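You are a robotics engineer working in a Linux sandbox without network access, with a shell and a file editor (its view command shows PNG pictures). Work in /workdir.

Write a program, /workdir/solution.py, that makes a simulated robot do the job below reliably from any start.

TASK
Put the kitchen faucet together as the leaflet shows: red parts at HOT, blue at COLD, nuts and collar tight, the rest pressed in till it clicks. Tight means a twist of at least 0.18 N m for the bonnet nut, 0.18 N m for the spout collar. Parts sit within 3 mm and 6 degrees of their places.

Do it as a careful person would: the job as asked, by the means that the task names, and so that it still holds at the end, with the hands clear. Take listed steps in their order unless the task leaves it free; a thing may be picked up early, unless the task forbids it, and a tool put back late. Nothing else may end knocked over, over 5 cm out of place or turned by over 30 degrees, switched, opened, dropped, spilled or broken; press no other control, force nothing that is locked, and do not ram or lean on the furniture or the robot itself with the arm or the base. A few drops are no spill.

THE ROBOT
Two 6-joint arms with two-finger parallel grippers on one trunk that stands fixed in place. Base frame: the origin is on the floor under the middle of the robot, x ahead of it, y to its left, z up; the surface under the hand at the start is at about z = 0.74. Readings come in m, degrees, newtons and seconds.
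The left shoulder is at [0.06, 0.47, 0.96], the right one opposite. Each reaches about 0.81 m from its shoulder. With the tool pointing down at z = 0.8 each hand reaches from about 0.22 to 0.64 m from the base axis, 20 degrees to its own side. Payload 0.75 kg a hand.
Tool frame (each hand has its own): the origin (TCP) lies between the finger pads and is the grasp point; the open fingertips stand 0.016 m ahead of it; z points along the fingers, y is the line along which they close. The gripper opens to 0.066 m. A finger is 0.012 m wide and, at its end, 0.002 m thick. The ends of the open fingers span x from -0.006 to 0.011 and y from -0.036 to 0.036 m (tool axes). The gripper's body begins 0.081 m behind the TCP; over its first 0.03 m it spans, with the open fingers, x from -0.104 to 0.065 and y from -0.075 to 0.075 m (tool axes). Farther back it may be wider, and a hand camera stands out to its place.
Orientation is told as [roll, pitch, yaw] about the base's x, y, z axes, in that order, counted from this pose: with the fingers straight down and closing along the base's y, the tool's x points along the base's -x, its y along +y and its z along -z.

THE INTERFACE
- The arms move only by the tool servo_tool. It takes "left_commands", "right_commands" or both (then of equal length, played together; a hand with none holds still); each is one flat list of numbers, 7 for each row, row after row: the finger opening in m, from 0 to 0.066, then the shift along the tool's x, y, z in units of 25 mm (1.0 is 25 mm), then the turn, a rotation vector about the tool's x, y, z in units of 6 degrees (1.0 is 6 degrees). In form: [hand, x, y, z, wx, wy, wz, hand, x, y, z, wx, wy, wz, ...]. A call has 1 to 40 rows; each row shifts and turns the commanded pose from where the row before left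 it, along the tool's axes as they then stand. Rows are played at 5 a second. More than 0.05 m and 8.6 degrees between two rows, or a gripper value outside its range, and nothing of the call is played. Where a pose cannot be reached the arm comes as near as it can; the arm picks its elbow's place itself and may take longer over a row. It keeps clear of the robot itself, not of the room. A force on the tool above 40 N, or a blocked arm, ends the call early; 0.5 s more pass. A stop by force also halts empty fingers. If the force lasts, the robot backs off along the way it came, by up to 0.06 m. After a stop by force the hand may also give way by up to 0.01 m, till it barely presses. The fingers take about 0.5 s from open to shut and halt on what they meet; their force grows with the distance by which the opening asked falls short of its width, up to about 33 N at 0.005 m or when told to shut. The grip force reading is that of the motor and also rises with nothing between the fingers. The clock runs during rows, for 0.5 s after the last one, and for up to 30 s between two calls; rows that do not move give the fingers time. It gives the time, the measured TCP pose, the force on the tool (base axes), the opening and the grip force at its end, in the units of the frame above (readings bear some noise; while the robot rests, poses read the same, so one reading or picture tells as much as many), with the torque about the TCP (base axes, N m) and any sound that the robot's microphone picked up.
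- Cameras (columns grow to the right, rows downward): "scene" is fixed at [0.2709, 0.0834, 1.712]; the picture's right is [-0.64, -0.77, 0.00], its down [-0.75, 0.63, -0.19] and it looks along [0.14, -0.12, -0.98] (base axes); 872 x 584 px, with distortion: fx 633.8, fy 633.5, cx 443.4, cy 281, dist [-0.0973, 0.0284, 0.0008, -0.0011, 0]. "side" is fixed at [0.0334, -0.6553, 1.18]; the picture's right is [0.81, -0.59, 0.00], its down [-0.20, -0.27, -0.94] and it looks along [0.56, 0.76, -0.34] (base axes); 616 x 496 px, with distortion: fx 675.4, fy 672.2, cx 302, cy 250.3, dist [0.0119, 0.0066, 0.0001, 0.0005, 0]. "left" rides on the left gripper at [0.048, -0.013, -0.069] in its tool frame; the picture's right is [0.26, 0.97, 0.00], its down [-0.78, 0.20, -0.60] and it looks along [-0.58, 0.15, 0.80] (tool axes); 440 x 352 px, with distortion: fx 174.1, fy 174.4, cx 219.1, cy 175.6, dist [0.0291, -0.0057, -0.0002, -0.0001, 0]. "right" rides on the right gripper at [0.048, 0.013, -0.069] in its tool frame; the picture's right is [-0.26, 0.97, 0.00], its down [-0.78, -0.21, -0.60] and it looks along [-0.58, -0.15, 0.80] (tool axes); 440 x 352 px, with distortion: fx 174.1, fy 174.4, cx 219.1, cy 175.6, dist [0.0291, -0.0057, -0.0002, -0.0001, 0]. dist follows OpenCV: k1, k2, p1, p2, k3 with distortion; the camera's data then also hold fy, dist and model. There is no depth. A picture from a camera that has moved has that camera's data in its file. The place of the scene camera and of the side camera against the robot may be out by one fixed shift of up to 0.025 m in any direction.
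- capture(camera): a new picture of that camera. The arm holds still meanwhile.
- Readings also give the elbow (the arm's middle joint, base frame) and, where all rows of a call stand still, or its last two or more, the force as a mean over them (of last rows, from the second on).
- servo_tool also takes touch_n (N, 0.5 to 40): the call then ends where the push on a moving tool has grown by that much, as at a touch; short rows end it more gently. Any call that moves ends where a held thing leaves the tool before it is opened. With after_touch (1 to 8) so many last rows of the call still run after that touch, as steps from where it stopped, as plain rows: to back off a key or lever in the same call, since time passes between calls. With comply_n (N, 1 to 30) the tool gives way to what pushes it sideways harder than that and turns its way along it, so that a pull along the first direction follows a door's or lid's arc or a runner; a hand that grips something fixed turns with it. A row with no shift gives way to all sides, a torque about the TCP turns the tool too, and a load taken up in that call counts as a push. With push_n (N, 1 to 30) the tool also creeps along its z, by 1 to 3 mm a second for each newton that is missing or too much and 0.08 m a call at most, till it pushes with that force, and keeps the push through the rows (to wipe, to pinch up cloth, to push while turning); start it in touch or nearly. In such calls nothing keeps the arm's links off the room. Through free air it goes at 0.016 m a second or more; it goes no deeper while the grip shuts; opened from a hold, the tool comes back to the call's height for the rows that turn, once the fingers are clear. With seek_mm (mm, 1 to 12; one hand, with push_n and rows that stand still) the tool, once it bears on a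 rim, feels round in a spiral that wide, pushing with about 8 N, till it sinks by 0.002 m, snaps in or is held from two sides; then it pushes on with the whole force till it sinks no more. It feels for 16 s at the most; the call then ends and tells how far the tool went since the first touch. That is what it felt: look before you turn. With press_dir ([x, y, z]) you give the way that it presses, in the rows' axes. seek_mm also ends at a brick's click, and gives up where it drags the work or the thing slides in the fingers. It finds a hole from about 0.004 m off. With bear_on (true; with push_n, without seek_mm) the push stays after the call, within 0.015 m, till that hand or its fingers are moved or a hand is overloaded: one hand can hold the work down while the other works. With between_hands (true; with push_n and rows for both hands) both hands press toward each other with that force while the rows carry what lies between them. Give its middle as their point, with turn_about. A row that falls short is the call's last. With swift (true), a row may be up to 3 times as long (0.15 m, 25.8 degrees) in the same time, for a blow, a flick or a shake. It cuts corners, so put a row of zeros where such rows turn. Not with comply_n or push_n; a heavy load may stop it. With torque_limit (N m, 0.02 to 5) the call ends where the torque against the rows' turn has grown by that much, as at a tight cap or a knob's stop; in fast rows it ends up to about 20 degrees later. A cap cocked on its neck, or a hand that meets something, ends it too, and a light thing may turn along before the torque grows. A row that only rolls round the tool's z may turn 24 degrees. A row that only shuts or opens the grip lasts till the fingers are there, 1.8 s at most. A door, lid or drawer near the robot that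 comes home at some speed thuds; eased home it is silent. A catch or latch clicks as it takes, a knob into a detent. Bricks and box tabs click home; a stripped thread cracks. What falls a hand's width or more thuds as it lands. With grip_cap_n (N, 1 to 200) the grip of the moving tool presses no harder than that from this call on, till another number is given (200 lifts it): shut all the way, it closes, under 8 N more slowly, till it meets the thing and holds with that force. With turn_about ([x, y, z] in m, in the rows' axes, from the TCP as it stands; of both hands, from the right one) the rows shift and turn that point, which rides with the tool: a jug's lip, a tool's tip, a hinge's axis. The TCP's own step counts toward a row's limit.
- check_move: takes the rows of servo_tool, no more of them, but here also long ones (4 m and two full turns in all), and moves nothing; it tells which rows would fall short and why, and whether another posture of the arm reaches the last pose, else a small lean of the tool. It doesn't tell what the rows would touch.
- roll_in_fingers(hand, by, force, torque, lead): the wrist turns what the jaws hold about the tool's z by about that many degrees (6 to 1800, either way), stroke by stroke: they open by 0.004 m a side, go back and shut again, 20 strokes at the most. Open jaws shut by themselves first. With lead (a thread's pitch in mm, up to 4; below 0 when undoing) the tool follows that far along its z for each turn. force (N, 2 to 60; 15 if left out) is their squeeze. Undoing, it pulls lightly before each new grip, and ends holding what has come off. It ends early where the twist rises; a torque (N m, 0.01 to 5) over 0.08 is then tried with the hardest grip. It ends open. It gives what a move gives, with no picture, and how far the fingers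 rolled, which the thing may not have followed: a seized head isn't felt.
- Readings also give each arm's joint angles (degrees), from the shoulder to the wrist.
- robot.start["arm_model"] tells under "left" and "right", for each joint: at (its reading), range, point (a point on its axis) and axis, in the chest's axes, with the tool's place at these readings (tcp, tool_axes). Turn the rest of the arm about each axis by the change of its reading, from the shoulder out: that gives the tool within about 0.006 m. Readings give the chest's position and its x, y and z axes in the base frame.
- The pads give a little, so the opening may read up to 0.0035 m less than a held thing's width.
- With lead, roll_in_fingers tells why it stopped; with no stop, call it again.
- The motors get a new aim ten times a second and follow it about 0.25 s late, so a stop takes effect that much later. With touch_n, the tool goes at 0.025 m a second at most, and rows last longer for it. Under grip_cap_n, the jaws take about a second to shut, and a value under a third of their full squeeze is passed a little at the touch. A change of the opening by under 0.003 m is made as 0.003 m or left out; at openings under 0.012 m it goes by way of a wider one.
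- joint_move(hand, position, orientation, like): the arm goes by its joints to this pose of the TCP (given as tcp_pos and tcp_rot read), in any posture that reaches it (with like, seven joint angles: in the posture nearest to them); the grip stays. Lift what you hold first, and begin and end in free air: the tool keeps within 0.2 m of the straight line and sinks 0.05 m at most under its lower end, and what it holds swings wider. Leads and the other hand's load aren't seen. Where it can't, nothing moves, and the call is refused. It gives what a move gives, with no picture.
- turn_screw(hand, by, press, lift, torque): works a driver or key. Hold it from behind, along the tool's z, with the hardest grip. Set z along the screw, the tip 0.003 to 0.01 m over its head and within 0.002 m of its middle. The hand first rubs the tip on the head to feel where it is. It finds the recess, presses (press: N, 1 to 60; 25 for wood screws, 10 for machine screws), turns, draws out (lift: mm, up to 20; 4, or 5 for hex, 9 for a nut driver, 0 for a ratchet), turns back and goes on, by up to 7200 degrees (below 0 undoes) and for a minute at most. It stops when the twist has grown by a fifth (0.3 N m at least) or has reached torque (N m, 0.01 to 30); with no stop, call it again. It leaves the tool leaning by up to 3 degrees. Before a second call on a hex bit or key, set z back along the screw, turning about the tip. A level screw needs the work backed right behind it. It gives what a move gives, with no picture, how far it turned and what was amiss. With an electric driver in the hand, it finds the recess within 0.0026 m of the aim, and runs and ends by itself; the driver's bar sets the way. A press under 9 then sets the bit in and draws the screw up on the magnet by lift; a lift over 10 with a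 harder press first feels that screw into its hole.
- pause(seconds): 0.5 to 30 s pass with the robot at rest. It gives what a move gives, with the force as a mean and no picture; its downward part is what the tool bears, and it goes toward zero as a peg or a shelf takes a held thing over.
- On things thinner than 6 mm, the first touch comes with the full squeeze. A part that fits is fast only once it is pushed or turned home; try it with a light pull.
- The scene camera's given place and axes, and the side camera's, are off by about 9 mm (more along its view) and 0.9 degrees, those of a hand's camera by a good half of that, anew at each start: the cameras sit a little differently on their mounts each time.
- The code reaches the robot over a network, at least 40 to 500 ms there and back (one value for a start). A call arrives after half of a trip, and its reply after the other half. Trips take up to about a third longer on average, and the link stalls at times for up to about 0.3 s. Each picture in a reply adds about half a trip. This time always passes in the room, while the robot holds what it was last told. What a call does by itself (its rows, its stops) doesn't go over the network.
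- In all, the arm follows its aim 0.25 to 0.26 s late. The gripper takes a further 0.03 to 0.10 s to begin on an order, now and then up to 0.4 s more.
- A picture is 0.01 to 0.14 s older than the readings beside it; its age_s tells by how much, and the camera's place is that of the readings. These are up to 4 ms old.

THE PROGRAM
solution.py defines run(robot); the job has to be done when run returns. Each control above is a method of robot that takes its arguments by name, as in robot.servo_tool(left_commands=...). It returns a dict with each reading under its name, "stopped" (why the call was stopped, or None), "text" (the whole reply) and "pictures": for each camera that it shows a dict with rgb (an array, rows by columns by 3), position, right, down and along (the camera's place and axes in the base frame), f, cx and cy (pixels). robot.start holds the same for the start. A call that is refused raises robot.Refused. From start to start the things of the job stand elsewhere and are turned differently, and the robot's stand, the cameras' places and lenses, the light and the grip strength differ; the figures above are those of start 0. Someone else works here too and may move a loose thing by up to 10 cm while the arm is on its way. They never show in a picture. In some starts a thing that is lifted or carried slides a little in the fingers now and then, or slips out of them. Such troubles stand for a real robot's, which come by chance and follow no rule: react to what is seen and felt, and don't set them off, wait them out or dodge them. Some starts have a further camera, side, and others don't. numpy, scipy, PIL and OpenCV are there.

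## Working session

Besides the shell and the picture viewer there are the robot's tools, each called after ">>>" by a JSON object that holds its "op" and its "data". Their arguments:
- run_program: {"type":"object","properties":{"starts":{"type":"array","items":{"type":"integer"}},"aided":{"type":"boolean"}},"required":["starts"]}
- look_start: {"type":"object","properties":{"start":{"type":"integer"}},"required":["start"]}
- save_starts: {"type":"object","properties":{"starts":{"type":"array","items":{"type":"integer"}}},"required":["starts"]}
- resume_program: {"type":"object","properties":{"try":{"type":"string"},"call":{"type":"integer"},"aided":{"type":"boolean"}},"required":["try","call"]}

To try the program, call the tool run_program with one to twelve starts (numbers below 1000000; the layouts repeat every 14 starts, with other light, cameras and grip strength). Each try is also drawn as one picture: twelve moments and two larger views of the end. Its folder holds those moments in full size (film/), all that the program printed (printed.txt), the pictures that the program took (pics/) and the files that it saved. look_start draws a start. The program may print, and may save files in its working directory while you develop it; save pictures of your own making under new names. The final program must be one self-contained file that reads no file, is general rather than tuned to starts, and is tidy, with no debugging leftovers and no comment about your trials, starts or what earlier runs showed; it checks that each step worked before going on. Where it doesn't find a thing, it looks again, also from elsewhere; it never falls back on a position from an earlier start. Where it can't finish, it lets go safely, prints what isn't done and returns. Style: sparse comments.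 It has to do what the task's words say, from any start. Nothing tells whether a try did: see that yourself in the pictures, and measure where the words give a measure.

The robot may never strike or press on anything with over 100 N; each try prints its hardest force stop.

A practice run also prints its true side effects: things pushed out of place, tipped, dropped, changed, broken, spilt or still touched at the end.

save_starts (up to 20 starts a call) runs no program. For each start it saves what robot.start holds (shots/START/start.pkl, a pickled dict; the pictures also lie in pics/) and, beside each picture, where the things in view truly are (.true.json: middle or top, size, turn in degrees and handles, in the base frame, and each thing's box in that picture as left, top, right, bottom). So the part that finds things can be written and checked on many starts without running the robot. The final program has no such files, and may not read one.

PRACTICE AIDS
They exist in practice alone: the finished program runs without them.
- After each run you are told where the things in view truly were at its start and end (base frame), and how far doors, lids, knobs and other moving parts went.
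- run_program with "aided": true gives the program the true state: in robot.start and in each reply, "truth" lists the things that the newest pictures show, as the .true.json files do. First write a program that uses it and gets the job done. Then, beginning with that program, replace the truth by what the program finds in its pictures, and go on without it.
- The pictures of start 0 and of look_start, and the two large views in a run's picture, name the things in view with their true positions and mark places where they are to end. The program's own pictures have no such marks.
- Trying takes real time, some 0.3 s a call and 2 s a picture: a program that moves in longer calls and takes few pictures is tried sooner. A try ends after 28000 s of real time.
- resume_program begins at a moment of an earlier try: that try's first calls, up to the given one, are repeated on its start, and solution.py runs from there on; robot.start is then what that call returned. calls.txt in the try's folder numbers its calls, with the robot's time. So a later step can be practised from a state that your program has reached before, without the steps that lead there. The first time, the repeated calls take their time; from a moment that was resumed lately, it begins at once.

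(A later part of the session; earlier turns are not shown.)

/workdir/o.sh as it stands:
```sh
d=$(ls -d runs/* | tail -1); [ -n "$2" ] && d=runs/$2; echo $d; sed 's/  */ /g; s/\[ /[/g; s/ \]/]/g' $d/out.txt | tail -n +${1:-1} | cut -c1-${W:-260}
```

```bash
cd /workdir; W=175 sh o.sh 1 035_start79 | grep -v "way " | cut -d' ' -f1,3- | head -60; python tev.py 035
```

```text
runs/035_start79
39 stock 16 pics: cartridge board [-21.7 253.5 740.5], spout board [-35.3 -212.3 740.1], spout [39.9 -188.4 741.9], bonnet nut [-171.9 135.7 740.2], bonnet nut [-82.3 127.
39 B [-509.3 0.1 0.0] -0.1
39 STEP 0 spout bushing cpu 55
39 pick right spout bushing [-110.0 -237.0 764.1] az 90 lean 28 strain 6.7
41 locate reg- q 0.41 s 41 alt [1.6 2.1 1.1] d [7.4 10.1 0.0] | true-est [-7.0 -9.5 -0.1] yaw 5 tilt 0
41 pick right spout bushing [-102.7 -226.9 764.1] az 105 lean 28 strain 6.9
43 locate reg- q 0.38 s 39 alt [3.8 1.0 1.1] d [-1.9 -0.1 -0.0] | true-est [-5.1 -9.4 -0.1] yaw 5 tilt 0
46 locate reg- q 0.40 s 40 alt [] d [0.4 0.5 -0.0] | true-est [-5.5 -9.9 -0.2] yaw 5 tilt 0
52 locate reg- q 0.37 s 37 alt [] d [-0.1 0.2 -0.0] | true-est [-5.4 -9.1 -0.2] yaw 5 tilt 0
56 grip r F[1.8 -3.6 20.3] Mz -0.07 w 25.5 33.0 
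59 inspect-SLID reg- q 0.67 s 49 d [1.9 0.1 -6.2 -0.0 -3.0 0.0] w 25.2 foot[-112.3 -124.6 -33.4] tilt[2.2 -1.8] | true-est [-6.3 -5.2 -5.6] yaw 6 tilt 2
61 inspect reg- q 0.48 s 35 d [0.2 0.0 -0.3 -0.0 -0.2 0.0] w 25.2 foot[-7.3 -0.4 8.7] tilt[0.8 1.0] | true-est [-15.9 4.9 -3.7] yaw -55 tilt 2
67 inspect reg- q 0.50 s 37 d [-0.0 0.0 0.2 0.0 -0.0 0.0] w 25.2 foot[0.6 0.3 7.2] tilt[0.0 -0.4] | true-est [-15.9 4.2 -3.2] yaw -56 tilt 1
73 inspect reg- q 0.48 s 35 d [-0.0 0.0 -0.4 0.1 0.1 -0.0] w 25.2 foot[0.3 -0.1 3.0] tilt[-0.4 0.2] | true-est [-15.6 4.6 -3.0] yaw -55 tilt 0
74 push 0 r F[-2.2 -0.4 8.6] Mz -0.06 w 25.2 foot[1.3 2.1 2.8] tilt[-0.6 -0.5] 
75 push 3 r F[2.2 3.0 7.5] Mz 0.05 w 25.2 foot[1.0 1.8 2.9] tilt[-0.5 -0.4] 
77 SEEK r F[-5.8 -7.1 0.1] Mz 0.06 w 25.2 foot[-0.1 3.4 2.8] tilt[0.1 0.0] []
78 push 0 r F[11.2 13.1 0.5] Mz -0.07 w 25.2 foot[-1.4 2.7 2.8] tilt[0.1 0.1] 
79 push 0 r F[11.9 13.0 -1.3] Mz 0.03 w 25.2 foot[-1.3 2.0 2.7] tilt[0.0 0.1] 
80 inspect reg- q 0.44 s 32 d [0.0 -0.0 -0.1 -0.0 -0.1 -0.0] w 25.2 foot[-1.3 1.9 2.8] tilt[-0.0 0.1] | true-est [-16.0 4.5 -2.8] yaw -54 tilt 0
85 inspect reg- q 0.47 s 34 d [0.0 0.0 -0.1 0.0 -0.0 0.0] w 25.2 foot[-0.6 -1.5 2.7] tilt[0.0 0.0] | true-est [-15.7 4.9 -2.7] yaw -55 tilt 0
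90 inspect reg- q 0.48 s 35 d [-0.0 -0.0 0.1 0.0 0.0 -0.0] w 25.2 foot[-0.3 -0.2 2.9] tilt[0.0 0.1] | true-est [-16.0 4.7 -2.9] yaw -54 tilt 0
91 push 0 r F[1.6 -0.5 10.7] Mz 0.04 w 25.2 foot[1.4 1.2 2.7] tilt[-0.7 -0.3] 
92 push 3 r F[2.5 4.6 7.6] Mz -0.04 w 25.2 foot[0.7 0.8 2.8] tilt[-0.4 -0.2] 
94 SEEK r F[1.8 1.1 1.0] Mz 0.06 w 25.2 foot[-1.4 1.0 2.7] tilt[0.2 0.3] []
95 push 0 r F[10.3 12.8 -0.2] Mz 0.03 w 25.2 foot[-1.2 0.3 2.6] tilt[-0.1 0.1] 
96 push 0 r F[-2.9 -2.2 -3.1] Mz 0.10 w 25.2 foot[-2.5 -0.5 3.5] tilt[0.3 0.4] 
97 inspect reg- q 0.51 s 37 d [0.2 0.0 -0.1 0.0 -0.1 -0.0] w 25.2 foot[-2.7 -0.6 3.5] tilt[0.2 0.4] | true-est [-15.6 5.1 -2.5] yaw -54 tilt 0
102 inspect-SLID reg- q 0.51 s 37 d [-0.2 -0.1 0.2 -0.1 -0.7 -0.0] w 25.2 foot[-0.0 1.1 2.6] tilt[-0.1 -0.5] | true-est [-16.3 4.4 -2.6] yaw -54 tilt 0
104 inspect reg- q 0.45 s 33 d [0.0 0.0 -0.2 0.0 -0.0 0.0] w 25.2 foot[-0.5 -0.2 2.8] tilt[-0.0 -0.5] | true-est [-15.8 3.7 -2.8] yaw -54 tilt 1
105 push 0 r F[-9.3 -10.6 6.2] Mz -0.11 w 25.2 foot[3.0 0.1 2.8] tilt[-0.9 -0.3] 
106 push 3 r F[-7.6 -9.7 3.0] Mz 0.03 w 25.2 foot[1.7 -1.0 2.6] tilt[-0.3 0.2] 
108 SEEK r F[-4.0 -3.9 0.8] Mz 0.01 w 25.2 foot[1.3 0.2 2.6] tilt[-0.4 0.2] []
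109 push 0 r F[11.1 13.4 -0.4] Mz -0.07 w 25.2 foot[0.7 0.1 2.7] tilt[-0.5 0.1] 
110 push 0 r F[0.5 1.4 -3.3] Mz -0.08 w 25.2 foot[-1.4 -0.6 3.7] tilt[0.0 0.3] 
111 inspect reg- q 0.47 s 34 d [0.0 0.0 -0.1 0.0 -0.0 0.0] w 25.2 foot[-1.4 -0.6 3.9] tilt[0.0 0.3] | true-est [-15.9 4.1 -2.9] yaw -53 tilt 1
116 inspect reg- q 0.47 s 34 d [-0.0 0.0 -0.0 0.0 0.0 0.0] w 25.2 foot[0.6 0.6 2.8] tilt[-0.2 0.3] | true-est [-15.9 4.8 -2.8] yaw -53 tilt 0
121 inspect reg- q 0.41 s 30 d [-0.0 -0.0 0.0 0.0 -0.1 -0.0] w 25.2 foot[0.0 -0.5 3.0] tilt[0.1 0.4] | true-est [-15.3 4.0 -3.0] yaw -53 tilt 1
122 push 0 r F[5.0 7.0 10.5] Mz 0.04 w 25.2 foot[3.1 2.2 2.7] tilt[-0.8 -0.5] 
123 push 3 r F[9.9 11.3 7.3] Mz 0.09 w 25.2 foot[2.5 1.7 2.7] tilt[-0.7 -0.5] 
125 SEEK r F[4.5 5.2 1.3] Mz -0.05 w 24.8 foot[2.1 3.2 3.2] tilt[-0.5 -0.6] []
126 push 0 r F[6.9 8.8 -0.8] Mz -0.10 w 24.8 foot[-0.3 0.8 2.8] tilt[-0.1 0.0] 
127 push 0 r F[1.1 1.6 -4.4] Mz -0.11 w 24.8 foot[-0.9 -0.6 2.9] tilt[0.1 0.3] 
127 TROUBLE spout bushing: the spout bushing won't go in
128 push 0 r F[-0.4 0.4 -5.3] Mz -0.11 w 24.8 foot[-1.8 -2.1 32.9] tilt[0.3 0.8] 
130 inspect-SLID reg- q 0.50 s 36 d [-0.1 -0.0 1.6 0.0 3.5 -0.0] w 24.8 foot[-0.6 -1.7 13.2] tilt[1.6 3.5] | true-est [-14.7 4.2 -2.2] yaw -38 tilt 1
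136 inspect reg- q 0.48 s 35 d [0.1 0.0 -0.2 -0.0 -0.0 0.0] w 24.8 foot[-0.2 1.1 6.1] tilt[-0.0 -0.1] | true-est [-15.0 3.4 -3.1] yaw -37 tilt 3
141 inspect reg- q 0.49 s 36 d [-0.0 -0.0 -0.1 -0.1 0.0 0.0] w 24.8 foot[-0.1 -0.7 2.5] tilt[0.1 0.1] | true-est [-16.2 3.2 -2.5] yaw -37 tilt 3
142 push 0 r F[2.8 1.7 8.4] Mz 0.07 w 24.8 foot[1.6 1.8 1.9] tilt[-0.3 -0.6] 
143 push 3 r F[4.2 3.4 7.5] Mz 0.09 w 24.8 foot[1.5 1.7 1.9] tilt[-0.4 -0.5] 
145 SEEK r F[-2.3 -1.7 0.8] Mz -0.03 w 24.8 foot[0.5 1.5 2.2] tilt[0.3 -0.1] []
146 push 0 r F[12.9 12.2 0.5] Mz -0.05 w 24.8 foot[-0.2 0.1 2.0] tilt[-0.1 0.1] 
147 push 0 r F[1.1 1.9 -3.8] Mz 0.02 w 24.8 foot[-2.0 -0.4 3.4] tilt[0.5 0.3] 
148 inspect reg- q 0.35 s 26 d [0.1 0.0 -0.2 0.1 0.1 -0.0] w 24.8 foot[-2.1 -0.6 3.5] tilt[0.4 0.4] | true-est [-15.2 3.1 -2.5] yaw -37 tilt 0
151 inspect reg- q 0.39 s 28 d [-0.1 -0.1 0.1 -0.1 0.1 -0.0] w 24.8 foot[-0.2 0.2 2.1] tilt[0.5 0.3] | true-est [-16.1 3.3 -2.1] yaw -37 tilt 0
152 push 0 r F[7.3 7.7 6.5] Mz -0.02 w 24.8 foot[2.3 2.2 2.0] tilt[-0.4 -0.5] 
153 push 3 r F[5.1 7.0 7.1] Mz -0.02 w 24.8 foot[2.1 1.8 2.0] tilt[-0.6 -0.4] 
155 SEEK r F[-1.6 0.1 0.0] Mz -0.07 w 24.8 foot[0.7 1.3 2.0] tilt[-0.1 0.1] []
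156 push 0 r F[11.4 13.0 -0.5] Mz -0.03 w 24.8 foot[-0.4 0.4 1.7] tilt[-0.0 0.1] 
035_start75
  744 1335.7 stopped: stopped in row 3 (left hand): it sank and bears again, or is held from two sides; the commanded pose is now the measured one heard: None
  756 1353.8 stopped: stopped in row 2 (left hand): the force on the tool passed its limit at 40 N (the readings are from after the stop); the commanded pose is now the mea heard: None
  788 1392.2 stopped: stopped in row 3 (left hand): the force on the tool passed its limit at 40 N (the readings are from after the stop); the commanded pose is now the mea heard: snap
035_start76
035_start77
  63 167.6 stopped: stopped in row 3 (right hand): it sank and bears again, or is held from two sides; the commanded pose is now the measured one heard: None
  75 192.2 wall plate [0.803, 0.438, 0.951] -> [0.651, 0.623, 0.951] tilt 0 yaw -90.0 -94.0 near 0.43
  86 210.5 wall plate [0.803, 0.438, 0.951] -> [0.803, 0.438, 0.957] tilt 0 yaw -90.0 -89.0 near 0.44
  741 1435.6 stopped: stopped in row 3 (right hand): it sank and bears again, or is held from two sides; the commanded pose is now the measured one heard: None
035_start78
  126 238.7 stopped: stopped in row 3 (left hand): the held thing left the tool; the commanded pose is now the measured one heard: None
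  790 1307.0 stopped: stopped in row 3 (left hand): it sank and bears again, or is held from two sides; the commanded pose is now the measured one heard: None
  818 1344.3 stopped: stopped in row 3 (left hand): it sank and bears again, or is held from two sides; the commanded pose is now the measured one heard: None
  842 1380.2 stopped: stopped in row 5 (right hand): the held thing left the tool; the commanded pose is now the measured one heard: None
  842 1380.2 cross handle [0.307, -0.06, 0.756] -> [0.31, -0.047, 0.756] tilt 0 yaw -69.0 -69.0 near 0.04
  981 1610.8 stopped: stopped in row 3 (right hand): it sank and bears again, or is held from two sides; the commanded pose is now the measured one heard: snap
035_start79
035_start80
  54 131.0 gooseneck spout [0.546, -0.217, 0.852] -> [0.54, -0.217, 0.852] tilt 1 yaw -88.0 -89.0 near 0.11
  54 131.0 spout board [0.528, -0.235, 0.762] -> [0.522, -0.236, 0.762] tilt 0 yaw -88.0 -89.0 near 0.10
  69 157.5 stopped: stopped in row 3 (right hand): it sank and bears again, or is held from two sides; the commanded pose is now the measured one heard: None
  854 1480.0 stopped: stopped in row 5 (right hand): the held thing left the tool; the commanded pose is now the measured one heard: None
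  854 1480.0 cross handle [0.316, -0.231, 0.756] -> [0.322, -0.226, 0.756] tilt 0 yaw -106.0 -106.0 near 0.04
035_start81
  850 1363.5 stopped: stopped in row 3 (right hand): it sank and bears again, or is held from two sides; the commanded pose is now the measured one heard: snap
035_start82
  800 1326.1 stopped: stopped in row 3 (left hand): it sank and bears again, or is held from two sides; the commanded pose is now the measured one heard: None
  857 1402.0 stopped: stopped in row 3 (right hand): it sank and bears again, or is held from two sides; the commanded pose is now the measured one heard: None
  892 1454.0 stopped: stopped in row 3 (left hand): it sank and bears again, or is held from two sides; the commanded pose is now the measured one heard: snap
035_start83
  111 228.2 stopped: stopped in row 3 (left hand): the held thing left the tool; the commanded pose is now the measured one heard: None
  165 312.3 wall plate [0.803, 0.438, 0.951] -> [0.651, 0.623, 0.951] tilt 0 yaw -90.0 -94.0 near 0.44
  400 707.3 wall plate [0.803, 0.438, 0.951] -> [0.803, 0.438, 0.957] tilt 0 yaw -90.0 -89.0 near 0.45
  788 1372.1 stopped: stopped in row 3 (right hand): the held thing left the tool; the commanded pose is now the measured one heard: snap
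  820 1431.3 stopped: stopped in row 3 (left hand): it sank and bears again, or is held from two sides; the commanded pose is now the measured one heard: None
  903 1571.7 stopped: stopped in row 3 (left hand): it sank and bears again, or is held from two sides; the commanded pose is now the measured one heard: snap
  910 1589.8 blue index button [0.317, -0.038, 0.748] -> [0.373, 0.002, 0.748] tilt 32 yaw -135.0 -132.0 near 0.09
035_start84
035_start85
  758 1243.8 stopped: stopped in row 3 (right hand): it sank and bears again, or is held from two sides; the commanded pose is now the measured one heard: None
  790 1292.1 stopped: stopped in row 3 (left hand): it sank and bears again, or is held from two sides; the commanded pose is now the measured one heard: snap
035_start86
  102 238.7 stopped: stopped in row 3 (left hand): it sank and bears again, or is held from two sides; the commanded pose is now the measured one heard: None
  206 432.2 stopped: stopped in row 3 (left hand): it sank and bears again, or is held from two sides; the commanded pose is now the measured one heard: None
  844 1655.3 stopped: stopped in row 3 (right hand): it sank and bears again, or is held from two sides; the commanded pose is now the measured one heard: None
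  881 1715.0 cross handle [0.345, 0.055, 0.756] -> [0.301, 0.141, 0.756] tilt 0 yaw -73.0 -77.0 near 0.11
  926 1825.5 stopped: stopped in row 3 (left hand): it sank and bears again, or is held from two sides; the commanded pose is now the measured one heard: None
  996 1967.4 stopped: stopped in row 3 (left hand): it sank and bears again, or is held from two sides; the commanded pose is now the measured one heard: snap
```

```bash
cd /workdir; W=175 sh o.sh 1 035_start83 | awk '/pick .* blue button/,0' | grep -v "way \|FINAL\|stroke" | awk '/STEP 6/{s=1} /STEP 10/{s=0} !s' | cut -d' ' -f1,3- | head -70
```

```text
691 pick left blue button [-8.5 277.4 753.1] az -15 lean 10 strain 3.1
694 locate reg- q 0.92 s 37 alt [0.0 0.0] d [-1.7 0.5 -0.0] | true-est [-0.7 -0.3 -0.1] yaw -1 tilt 0
696 locate reg- q 0.90 s 36 alt [] d [-0.3 -0.0 -0.0] | true-est [-0.4 -0.3 -0.2] yaw -1 tilt 0
699 locate reg- q 0.84 s 34 alt [] d [0.2 0.2 -0.0] | true-est [-0.6 -0.5 -0.3] yaw -1 tilt 0
701 grip l F[-4.3 2.5 2.1] Mz -0.07 w 17.0 33.2 
704 inspect reg- q 0.85 s 19 d [-0.0 -0.1 -0.8 0.0 -0.0 -0.0] w 17.0 foot[-11.9 174.8 -43.8] tilt[0.4 -0.0] | true-est [0.0 -0.8 -1.2] yaw -1 tilt 1
704 set_down [-193.3 -36.8 740.0]
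706 inspect reg- q 0.90 s 20 d [0.0 0.0 -0.0 -0.0 0.0 0.0] w 17.0 foot[-195.4 -34.7 -66.7] tilt[0.6 -0.3] | true-est [1.0 -1.9 -0.3] yaw -45 tilt 1
719 set down
719 pick right spout [83.2 -213.6 742.1] az 86 lean 45 strain 2.8
722 locate reg[0.2 -0.2 -0.2] q 0.78 s 103 alt [] d [2.5 -1.1 0.7] | true-est [0.4 0.8 -0.1] yaw 11 tilt 1
724 locate reg[0.2 0.1 -0.1] q 0.83 s 81 alt [] d [0.1 -1.1 -1.6] | true-est [0.0 1.8 -0.0] yaw 11 tilt 1
730 locate reg[0.1 -0.0 -0.2] q 0.85 s 71 alt [] d [-0.2 -0.3 -1.5] | true-est [0.2 2.1 0.0] yaw 11 tilt 1
734 grip r F[-8.6 -1.3 1.7] Mz -0.12 w 17.0 32.1 
738 inspect reg[-0.0 -0.1 1.0] q 0.77 s 72 d [0.1 0.2 0.4 -0.0 -0.1 0.0] w 17.0 foot[82.0 -116.6 -39.2] tilt[-0.1 0.5] yaw 7.9 | true-est [3.2 1.7 3.2] yaw 11 tilt 0
742 inspect reg[-0.4 0.1 0.3] q 0.78 s 248 d [-0.6 -0.2 0.5 -1.7 -0.1 -1.8] w 17.0 foot[-4.2 -2.0 24.2] tilt[0.6 1.0] yaw 2.7 | true-est [4.1 1.6 1.8] yaw 3 tilt 1
749 inspect reg[-0.3 0.1 0.1] q 0.77 s 243 d [-0.6 0.1 -0.1 -0.4 0.3 -0.2] w 17.0 foot[-1.8 -0.0 20.1] tilt[0.9 -0.2] yaw 0.1 | true-est [4.8 -1.3 2.9] yaw 0 tilt 1
755 inspect reg[-0.1 0.1 -0.0] q 0.76 s 242 d [-0.2 0.0 0.0 0.1 -0.1 0.0] w 17.0 foot[-0.5 -0.7 20.1] tilt[0.7 0.1] yaw 0.1 | true-est [4.5 -0.7 2.9] yaw 0 tilt 1
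756 push 0 r F[-3.9 -3.5 -0.3] Mz 0.02 w 17.0 foot[-0.5 -0.6 7.2] tilt[-0.1 0.2] yaw 0.1 
757 push 0 r F[3.7 3.6 2.0] Mz 0.03 w 17.0 foot[0.3 -0.9 -24.7] tilt[-0.4 0.1] yaw 0.0 
759 inspect reg[-0.2 0.0 0.1] q 0.65 s 206 d [0.5 0.1 0.0 0.5 -0.7 0.5] w 17.0 foot[0.2 -0.1 -25.3] tilt[-0.5 -0.5] yaw -0.6 | true-est [1.8 -1.3 2.3] yaw 0 tilt 1
765 inspect reg[-0.1 0.0 0.1] q 0.67 s 211 d [0.4 0.1 -0.4 0.3 -0.7 0.2] w 17.0 foot[-0.0 -0.5 -26.1] tilt[-1.2 -1.0] yaw -0.7 | true-est [0.0 -1.9 1.1] yaw 0 tilt 2
771 inspect reg[-0.1 0.0 0.0] q 0.65 s 207 d [-0.4 -0.0 0.5 -0.1 -0.1 -0.5] w 17.0 foot[-0.2 0.0 -24.4] tilt[-1.1 -1.2] yaw -0.4 | true-est [0.2 -2.4 1.4] yaw 0 tilt 2
777 inspect reg[-0.1 0.0 -0.0] q 0.68 s 216 d [0.0 -0.0 0.0 0.5 -0.1 0.2] w 17.0 foot[-0.2 0.0 -23.3] tilt[-0.8 -1.4] yaw -1.1 | true-est [1.2 -3.4 1.3] yaw -1 tilt 2
782 push 4 r F[-6.7 -5.1 0.9] Mz -0.02 w 17.0 foot[-0.7 -2.7 -24.6] tilt[0.1 0.3] yaw 0.4 
783 push 8 r F[10.5 8.5 7.6] Mz 0.02 w 17.0 foot[-0.7 -2.9 -26.3] tilt[0.2 0.2] yaw 0.1 
784 push 12 r F[3.3 3.8 9.4] Mz -0.12 w 17.0 foot[-1.0 -3.1 -27.2] tilt[0.2 0.2] yaw 0.0 
785 push 16 r F[9.4 8.3 13.5] Mz 0.09 w 17.0 foot[-1.2 -3.2 -27.7] tilt[0.2 0.3] yaw 0.1 
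786 push 20 r F[9.4 9.2 17.8] Mz -0.11 w 17.4 foot[-1.7 -3.1 -28.1] tilt[0.3 0.2] yaw 0.2 
787 push 24 r F[1.7 1.2 18.7] Mz -0.16 w 17.4 foot[-4.7 -7.2 -35.1] tilt[1.4 1.0] yaw 0.2 
788 STOP stopped in row 3 (right hand): the held thing left the tool; the commanded pose is now the measured one snap
792 CHECK spout reg[0.2 -0.1 0.2] rise -0.2 q 0.76 yaw 0.7 | true-est [2.0 -0.4 0.0] yaw 1 tilt 0
792 STEP 7 cross handle cpu 120
792 pick left cross handle [-113.6 -87.5 740.1] az -42 lean 28 strain 1.0
795 locate reg[1.6 -1.3 -0.9] q 0.57 s 74 alt [] d [-0.3 0.5 1.8] | true-est [0.7 -0.6 -0.2] yaw 5 tilt 0
798 locate reg[0.2 -0.2 -0.1] q 0.59 s 78 alt [] d [0.7 -0.2 0.7] | true-est [0.6 -1.3 -0.2] yaw 5 tilt 0
803 locate reg[0.1 0.2 0.2] q 0.59 s 77 alt [] d [-0.1 0.1 0.9] | true-est [0.7 -1.3 -0.1] yaw 5 tilt 0
807 grip l F[1.4 -2.4 0.0] Mz -0.06 w 26.0 29.8 
810 inspect-SLID reg[-0.1 -0.0 -0.2] q 0.58 s 63 d [-3.1 0.1 3.3 0.2 -12.1 0.5] w 25.7 foot[-111.0 7.3 -62.6] tilt[-9.1 7.3] yaw 95.2 | true-est [-5.4 3.8 -4.4] yaw 5 ti
812 inspect reg[-0.1 -0.1 0.1] q 0.58 s 60 d [0.1 0.0 0.1 -0.1 0.0 -0.1] w 25.4 foot[-2.6 1.6 44.3] tilt[0.3 -0.1] yaw 89.7 | true-est [-2.0 1.4 0.7] yaw -1 tilt 3
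817 inspect reg[0.1 0.0 -0.1] q 0.56 s 57 d [0.1 -0.1 -0.2 0.1 0.0 0.3] w 25.4 foot[-0.7 0.0 34.3] tilt[-0.1 -0.2] yaw 89.7 | true-est [-2.0 2.0 0.7] yaw 0 tilt 2
818 push 0 l F[3.6 -3.3 5.9] Mz -0.03 w 25.4 foot[-0.3 -2.3 29.0] tilt[-0.2 0.5] yaw 89.8 
819 push 3 l F[3.2 -2.8 6.2] Mz -0.07 w 25.4 foot[-0.7 -2.0 29.1] tilt[-0.1 0.4] yaw 89.8 
821 SEEK it sank and bears again, or is held from l F[-1.7 1.3 -1.8] Mz -0.02 w 25.1 foot[-0.0 -0.3 15.8] tilt[1.2 -0.3] yaw 89.9 []
822 push 0 l F[14.4 -10.2 -2.5] Mz -0.07 w 25.1 foot[0.1 -0.2 15.9] tilt[0.2 -0.1] yaw 90.1 
823 push 4 l F[-1.9 1.1 0.7] Mz 0.07 w 25.1 foot[0.2 -0.1 15.8] tilt[0.1 -0.2] yaw 89.9 
824 push 8 l F[3.3 -2.3 7.3] Mz -0.08 w 25.1 foot[0.2 -0.2 15.7] tilt[0.2 -0.1] yaw 90.0 
825 push 12 l F[-1.1 1.3 10.1] Mz -0.06 w 25.1 foot[0.2 -0.1 15.4] tilt[0.4 -0.3] yaw 90.1 
826 push 16 l F[13.5 -10.8 17.1] Mz 0.07 w 25.1 foot[0.4 -0.1 15.2] tilt[0.3 -0.3] yaw 89.8 
827 push 20 l F[4.9 -2.4 17.6] Mz -0.04 w 25.1 foot[0.5 -0.0 15.0] tilt[0.2 -0.2] yaw 90.1 
828 push 24 l F[16.1 -12.7 22.4] Mz 0.06 w 25.1 foot[0.5 -0.0 14.7] tilt[0.2 -0.2] yaw 89.8 
829 push 28 l F[16.4 -12.2 26.4] Mz -0.08 w 25.1 foot[0.4 0.0 14.7] tilt[0.2 -0.2] yaw 90.0 
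830 push 32 l F[15.9 -12.6 27.5] Mz -0.03 w 25.1 foot[0.5 0.1 14.3] tilt[0.2 -0.2] yaw 90.0 
831 push 36 l F[18.6 -13.6 32.2] Mz -0.02 w 25.1 foot[0.7 0.1 13.0] tilt[0.2 -0.2] yaw 90.0 snap
832 push 0 l F[8.1 -5.2 6.6] Mz -0.01 w 25.1 foot[0.8 -0.6 13.3] tilt[0.1 -0.0] yaw 89.7 
835 CHECK cross handle reg[0.2 -0.1 -0.2] rise -0.0 q 0.48 yaw 89.9 | true-est [-0.6 0.0 -1.7] yaw 0 tilt 3
835 STEP 8 cross handle cpu 125
835 pick right cross handle [-138.3 -169.4 740.2] az 33 lean 20 strain 0.4
838 locate reg[0.2 -0.2 0.4] q 0.58 s 81 alt [] d [-0.2 1.1 -0.3] | true-est [1.1 -0.2 -0.2] yaw -12 tilt 0
840 locate reg[0.0 0.1 0.2] q 0.58 s 77 alt [] d [-0.2 -0.2 -1.1] | true-est [1.0 -0.1 -0.2] yaw -12 tilt 0
843 locate reg[0.0 0.1 -0.1] q 0.54 s 70 alt [] d [0.1 0.0 -0.5] | true-est [1.0 -0.1 -0.1] yaw -12 tilt 0
845 grip r F[3.8 4.6 -0.1] Mz 0.02 w 26.4 29.8 
848 inspect-SLID reg[-0.1 -0.1 0.1] q 0.65 s 67 d [-1.2 0.0 1.7 -0.2 -14.0 -0.9] w 25.4 foot[-134.6 -66.9 -58.8] tilt[-11.2 -6.9] yaw 76.3 | true-est [-3.7 -3.1 -7.2] ya
850 inspect reg[-0.2 -0.2 -0.5] q 0.58 s 60 d [0.3 0.0 -0.3 -0.0 0.1 -0.1] w 25.1 foot[-2.5 -1.0 47.6] tilt[0.4 -0.0] yaw 89.9 | true-est [0.1 -0.8 -0.6] yaw -1 tilt 1
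856 inspect reg[0.2 -0.9 0.2] q 0.53 s 54 d [-0.0 -0.0 0.1 0.0 -0.1 -0.3] w 25.1 foot[-0.6 -0.8 32.5] tilt[-0.0 0.2] yaw 90.9 | true-est [0.2 -1.0 -1.5] yaw 0 tilt 1
861 inspect reg[0.1 0.7 0.0] q 0.60 s 61 d [0.1 0.0 -0.2 0.0 -0.0 0.4] w 25.1 foot[1.0 0.7 35.3] tilt[-0.3 -0.0] yaw 90.5 | true-est [0.6 -0.5 -0.3] yaw 0 tilt 1
865 inspect reg[-0.3 0.0 -0.3] q 0.55 s 56 d [-0.0 -0.0 0.1 -0.0 0.0 -0.3] w 25.1 foot[-0.2 -0.0 34.5] tilt[-0.1 0.2] yaw 90.9 | true-est [0.9 -0.7 -0.5] yaw 0 tilt 1
866 push 0 r F[14.9 13.9 1.9] Mz 0.10 w 25.1 foot[-0.8 0.5 29.1] tilt[-0.2 -0.4] yaw 89.6 
867 push 3 r F[-12.5 -10.2 -0.8] Mz -0.09 w 25.1 foot[-1.0 -0.3 30.0] tilt[0.1 -0.0] yaw 89.7 
869 SEEK r F[4.7 4.2 -0.4] Mz 0.10 w 25.1 foot[0.2 0.6 16.5] tilt[-0.2 0.5] yaw 89.3 []
```

```bash
cd /workdir; f(){ W=165 sh o.sh 1 035_start$1 | awk -v a=$2 -v b=$3 '$1>=a && $1<=b' | grep -v "way \|TRUTH" | cut -d' ' -f1,3-; echo; }; f 78 112 150; f 78 830 870; f 80 843 880; f 83 100 135
```

```text
112 push 0 l F[-8.7 7.3 1.3] Mz 0.03 w 14.7 foot[-0.3 0.1 -25.1] tilt[0.0 0.0] 
115 CHECK red cartridge reg[-0.1 0.2 0.1] rise 0.3 q 0.63 yaw -14.8 | true-est [0.3 0.4 0.0] yaw -13 tilt 0
115 STEP 2 blue cartridge cpu 59
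115 pick left blue cartridge [-39.6 281.3 744.1] az -45 lean 28 strain 1.5
117 locate reg[0.1 0.3 -0.0] q 0.79 s 106 alt [1.4 1.0] d [-1.2 -0.2 -0.0] | true-est [-1.1 -0.1 -0.1] yaw 1 tilt 0
120 locate reg- q 0.73 s 99 alt [] d [-0.3 0.1 -0.0] | true-est [-0.8 -0.2 -0.1] yaw 1 tilt 0
125 locate reg- q 0.55 s 74 alt [] d [-0.1 -0.0 -0.0] | true-est [-0.7 -0.2 -0.1] yaw 1 tilt 0
126 STOP stopped in row 3 (left hand): the held thing left the tool; the commanded pose is now the measured one 
127 TROUBLE blue cartridge: stopped in row 3 (left hand): the held thing left the tool; the commanded pose is now the measured one
129 pick left blue cartridge [-41.1 281.2 744.1] az 0 lean 28 strain 1.8
131 locate reg- q 0.81 s 107 alt [1.5 1.8] d [1.7 -0.0 0.0] | true-est [-0.4 -0.2 -0.1] yaw 1 tilt 0
134 locate reg- q 0.76 s 102 alt [] d [-0.4 0.1 -0.0] | true-est [0.0 -0.3 -0.2] yaw 1 tilt 0
140 locate reg- q 0.73 s 98 alt [] d [-0.2 -0.0 -0.0] | true-est [0.2 -0.3 -0.4] yaw 1 tilt 0
142 grip l F[4.3 -2.4 0.1] Mz 0.08 w 14.7 29.7 
145 inspect reg- q 0.69 s 68 d [-0.3 -0.1 -0.8 -0.2 0.1 0.1] w 14.7 foot[-42.8 181.7 -51.6] tilt[0.4 -0.6] | true-est [0.9 -0.4 -0.4] yaw 1 tilt 0
145 set_down [-126.7 -110.5 740.0]
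147 inspect reg[0.1 -0.2 -0.0] q 0.68 s 66 d [0.1 0.2 -0.1 0.3 -0.1 -0.2] w 14.7 foot[-127.8 -5.2 -69.1] tilt[0.3 -0.3] | true-est [1.2 -0.3 -0.9] yaw -59 tilt 

832 CHECK cross handle reg[-0.1 0.1 -0.3] rise 1.1 q 0.62 yaw -88.2 | true-est [0.3 0.4 0.3] yaw 269 tilt 0
832 STEP 8 cross handle cpu 128
832 pick right cross handle [-202.3 -61.6 740.2] az 70 lean 20 strain 0.3
835 locate reg[-0.2 0.1 0.3] q 0.57 s 78 alt [2.2 1.9] d [0.1 1.2 -3.7] | true-est [0.2 -0.7 -0.2] yaw 25 tilt 0
837 locate reg[-0.1 0.0 0.1] q 0.52 s 69 alt [] d [0.3 -0.3 -0.6] | true-est [-0.2 -0.5 -0.1] yaw 25 tilt 0
839 locate reg- q 0.45 s 60 alt [] d [-0.3 0.0 1.3] | true-est [0.0 -0.4 -0.2] yaw 25 tilt 0
841 grip r F[-2.9 -3.9 3.2] Mz 0.00 w 27.5 32.0 
842 STOP stopped in row 5 (right hand): the held thing left the tool; the commanded pose is now the measured one 
843 TROUBLE cross handle: stopped in row 5 (right hand): the held thing left the tool; the commanded pose is now the measured one
869 stock 11 pics: cartridge board [-28.4 281.3 740.3], spout board [-87.6 -261.3 740.0], cross handle [-199.1 -47.8 740.4], red button [4.0 281.8 752.9], blue
869 pick right cross handle [-199.1 -47.8 740.4] az -25 lean 20 strain 1.6

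843 locate reg[0.3 -0.4 -0.0] q 0.58 s 81 alt [] d [-0.6 0.5 1.5] | true-est [0.5 0.3 0.0] yaw -16 tilt 0
845 locate reg[-0.1 0.1 0.1] q 0.50 s 68 alt [] d [0.1 -0.2 -0.1] | true-est [0.3 0.3 0.0] yaw -16 tilt 0
851 locate reg[0.1 -0.1 -0.1] q 0.46 s 63 alt [] d [-0.1 0.4 -0.1] | true-est [0.8 0.3 0.0] yaw -16 tilt 0
853 grip r F[2.6 3.2 -0.0] Mz 0.03 w 25.6 31.6 
854 STOP stopped in row 5 (right hand): the held thing left the tool; the commanded pose is now the measured one 
855 TROUBLE cross handle: stopped in row 5 (right hand): the held thing left the tool; the commanded pose is now the measured one
879 stock 10 pics: cartridge board [-7.6 246.6 739.9], spout board [7.9 -237.2 740.2], cross handle [-187.4 -225.4 739.9], red button [24.2 250.6 752.9], blue 
879 pick right cross handle [-187.4 -225.4 739.9] az 118 lean 20 strain 1.8

100 locate reg[0.1 0.0 0.0] q 0.43 s 56 alt [] d [-0.3 0.6 0.0] | true-est [-2.6 -0.5 3.8] yaw -14 tilt 0
102 grip l F[-3.8 1.9 1.2] Mz -0.08 w 23.2 31.4 
104 pick left red cartridge [-156.3 280.9 740.2] az -30 lean 10 strain 0.1
106 locate reg[-0.1 -0.0 -0.0] q 0.59 s 78 alt [1.1 1.4] d [0.5 -0.4 0.0] | true-est [-2.1 -0.1 3.7] yaw -14 tilt 0
108 locate reg- q 0.58 s 76 alt [] d [-0.1 -0.1 0.0] | true-est [-2.0 0.0 3.7] yaw -14 tilt 0
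110 locate reg[0.0 -0.0 0.0] q 0.51 s 66 alt [] d [-0.0 0.2 0.0] | true-est [-1.9 -0.2 3.6] yaw -14 tilt 0
111 STOP stopped in row 3 (left hand): the held thing left the tool; the commanded pose is now the measured one 
112 TROUBLE red cartridge: stopped in row 3 (left hand): the held thing left the tool; the commanded pose is now the measured one
114 pick left red cartridge [-155.9 280.7 740.4] az -45 lean 10 strain 0.1
116 locate reg[-0.1 -0.1 0.0] q 0.65 s 85 alt [1.6 1.5] d [-0.3 -0.9 -0.0] | true-est [-1.7 0.6 3.6] yaw -14 tilt 0
118 locate reg[0.0 -0.0 0.0] q 0.55 s 71 alt [] d [-0.2 0.1 -0.0] | true-est [-1.4 0.5 3.6] yaw -14 tilt 0
124 locate reg[0.1 0.2 0.2] q 0.51 s 66 alt [] d [0.5 0.5 -0.0] | true-est [-1.9 -0.0 3.5] yaw -14 tilt 0
126 grip l F[0.7 0.7 1.7] Mz 0.04 w 23.2 30.3 
128 pick left red cartridge [-155.9 280.4 740.5] az -45 lean 10 strain 0.1
130 locate reg[-0.0 -0.0 -0.1] q 0.65 s 86 alt [1.4 0.9] d [-1.5 -1.4 0.0] | true-est [-1.5 0.3 3.5] yaw 0 tilt 0
132 locate reg[-0.0 -0.1 -0.0] q 0.54 s 70 alt [] d [-0.6 0.4 -0.0] | true-est [-0.9 -0.0 3.5] yaw 0 tilt 0
```

```bash
cd /workdir; W=600 sh o.sh 1 035_start83 | grep "stock\|TROUBLE" | cut -d' ' -f1,3- ; W=165 sh o.sh 1 035_start83 | awk '$1>=904' | grep -v "way \|TRUTH\|stock\|FINAL" | cut -d' ' -f1,3-; cat t42.py; ls runs/035_start83/pics | wc -l
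```

```text
39 stock 16 pics: cartridge board [-85.8 279.4 740.3], spout board [16.0 -246.1 740.4], spout [83.2 -213.6 742.1], bonnet nut [-116.0 169.7 740.2], bonnet nut [-92.2 21.2 740.0], spout collar [-177.5 35.9 740.1], cross handle [-138.3 -169.4 740.2], cross handle [-113.6 -87.5 740.1], spout bushing [-56.3 -275.2 764.2], red cartridge [-159.0 278.0 740.0], blue cartridge [-103.7 279.7 744.0], red button [-54.0 278.3 753.1], blue button [-8.5 277.4 753.1]
112 TROUBLE red cartridge: stopped in row 3 (left hand): the held thing left the tool; the commanded pose is now the measured one
911 TROUBLE blue button: the blue button isn't in its place
933 stock 10 pics: cartridge board [-89.7 278.6 740.1], spout board [11.8 -247.8 740.4], blue button [-138.8 0.6 740.0]
979 TROUBLE blue button: the blue button isn't in its place
1001 stock 10 pics: cartridge board [-89.8 279.0 739.8], spout board [11.2 -247.7 740.3], blue button [-167.2 -92.7 739.9]
1027 TROUBLE blue button: the blue button isn't in its place
1049 stock 10 pics: cartridge board [-89.4 279.1 739.9], spout board [11.1 -248.3 740.4], blue button [-164.4 -92.1 739.9]
runs/035_start83
904 SEEK it sank and bears again, or is held from l F[-4.8 4.3 -1.0] Mz 0.05 w 17.4 foot[-0.6 0.5 42.7] tilt[0.2 -0.3] ['snap']
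905 push 0 l F[-4.0 3.5 -2.7] Mz -0.01 w 17.4 foot[-0.7 0.5 42.7] tilt[0.3 -0.3] 
908 CHECK red button reg[-0.1 -0.4 0.0] rise -0.1 q 0.69 yaw -14.6 | true-est [0.4 0.0 -0.3] yaw -16 tilt 0
908 STEP 10 blue button cpu 133
908 pick right blue button [-193.2 -37.1 740.0] az 60 lean 20 strain 0.3
911 TROUBLE blue button: the blue button isn't in its place
933 pick right blue button [-138.8 0.6 740.0] az 165 lean 25 strain 1.5
935 locate reg- q 0.66 s 26 alt [0.0 0.5] d [-0.4 -0.8 -0.0] | true-est [1.7 0.7 -5.0] yaw -41 tilt 39
937 locate reg- q 0.62 s 25 alt [] d [0.4 -0.1 -0.0] | true-est [1.4 0.8 -5.0] yaw -41 tilt 39
943 locate reg- q 0.49 s 19 alt [] d [0.3 0.4 -0.0] | true-est [1.0 0.3 -5.0] yaw -41 tilt 39
946 grip r F[-2.2 -4.6 2.5] Mz -0.03 w 19.8 32.5 
948 pick right blue button [-138.5 0.1 740.0] az 165 lean 25 strain 1.5
950 locate reg- q 0.59 s 24 alt [1.0 0.1] d [-0.6 -0.3 -0.0] | true-est [1.6 1.7 -6.0] yaw -39 tilt 40
954 locate reg- q 0.62 s 25 alt [] d [0.0 0.4 -0.0] | true-est [1.6 1.3 -6.0] yaw -39 tilt 40
957 locate reg- q 0.43 s 17 alt [] d [0.3 0.5 0.0] | true-est [1.4 0.8 -6.0] yaw -39 tilt 40
959 grip r F[2.1 5.5 -3.0] Mz 0.01 w 17.7 33.3 
962 inspect-SLID reg[-0.5 0.1 -0.5] q 0.73 s 16 d [2.5 0.0 -3.7 -0.0 0.1 -0.0] w 17.7 foot[-137.4 1.8 -52.4] tilt[0.0 0.4] | true-est [-0.1 -1.3 -9.6] yaw -43 
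962 set_down [-166.7 -95.8 740.0]
964 inspect reg[0.0 -0.3 -0.4] q 0.86 s 18 d [0.0 0.1 -0.1 -0.0 0.1 -0.0] w 17.7 foot[-166.1 5.3 -66.0] tilt[0.1 0.4] | true-est [0.7 -0.3 -10.0] yaw -88 tilt 
975 set down
975 pick right blue button [-165.5 -94.6 740.0] az 60 lean 20 strain 0.3
977 locate reg[0.3 -0.3 0.3] q 0.33 s 13 alt [0.2 0.2] d [0.4 -0.5 0.0] | true-est [-0.8 0.7 -7.0] yaw -90 tilt 40
979 TROUBLE blue button: the blue button isn't in its place
1001 pick right blue button [-167.2 -92.7 739.9] az 60 lean 20 strain 0.3
1003 locate reg[0.2 0.5 0.2] q 0.43 s 17 alt [0.1 0.2] d [-0.6 -0.1 0.0] | true-est [1.5 -1.7 -6.9] yaw -90 tilt 40
1005 locate reg[0.1 -0.2 0.2] q 0.43 s 17 alt [] d [0.8 0.5 0.0] | true-est [0.6 -2.2 -6.9] yaw -90 tilt 40
1008 locate reg[-0.1 -0.1 -0.2] q 0.38 s 15 alt [] d [-0.5 -0.3 0.0] | true-est [1.1 -1.9 -6.9] yaw -90 tilt 40
1010 grip r F[-3.9 -3.9 2.6] Mz -0.07 w 19.2 33.1 
1012 pick right blue button [-167.5 -92.7 739.9] az 60 lean 20 strain 0.3
1014 locate reg[0.1 0.1 0.3] q 0.41 s 16 alt [0.1 0.0] d [0.2 0.2 0.0] | true-est [1.9 -2.1 -6.9] yaw -90 tilt 40
1016 locate reg[-0.0 -0.2 -0.2] q 0.38 s 15 alt [] d [0.2 -0.0 0.0] | true-est [1.8 -2.0 -6.9] yaw -90 tilt 40
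1021 locate reg[-0.1 0.1 -0.0] q 0.35 s 14 alt [] d [-0.1 -0.1 0.0] | true-est [1.9 -1.9 -6.9] yaw -90 tilt 40
1023 grip r F[-0.6 -0.3 -1.6] Mz 0.02 w 9.0 32.9 
1025 pick right blue button [-167.3 -92.7 739.9] az 60 lean 20 strain 0.3
1027 TROUBLE blue button: the blue button isn't in its place
1049 GAVE UP dev: enough surveys
1053 END done 10 cpu 217
from devjob import *
run=sys.argv[1]; ns=[int(x) for x in sys.argv[2].split(',')]; s=float(sys.argv[3]) if len(sys.argv)>3 else 2
crop=eval(sys.argv[4]) if len(sys.argv)>4 else None
D=pictures(run); ims=[]
for d in D:
    if d['n'] in ns:
        p=picture(run,d); L=[(inv(p.T)@T,SHAPES[k],(0,255,0)) for k,T in d['L']]
        im=overlay(p,L,int(s),crop=crop); cv2.putText(im,f"{d['n']} {d['tag']}",(5,15),0,.5,(0,255,255),1); ims.append(im)
mont(ims,cols=int(sys.argv[5]) if len(sys.argv)>5 else 2)
376
```

```bash
cd /workdir; ls; wc -l src/*.py
```

```text
__pycache__
axes006.pkl
build.sh
cams010.pkl
dev.py
devjob.py
e1.py
e2.py
e3.py
e4.py
e5.py
e6.py
ed.py
exp.py
fr.pkl
lg.py
lib.py
mont.py
o.sh
old
pics
plot.py
prep.py
probeA.pkl
runs
sh.py
shots
solution.py
src
start0
stub.sh
t31.py
t32.py
t33.py
t34.py
t35.py
t36.py
t37.py
t38.py
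t40.py
t41.py
t42.py
t43.py
t44.py
t45.py
t46.py
t47.py
t48.py
t49.py
t50.py
t51.py
t52.py
t53.py
t54.py
t55.py
t56.py
t57.py
t58.py
t59.py
t60.py
t61.py
t62.py
tev.py
util.py
v
   82 src/a_geom.py
  230 src/b_vision.py
  239 src/c_models.py
  310 src/d_arm.py
  204 src/e_room.py
  567 src/f_job.py
 1632 total
```

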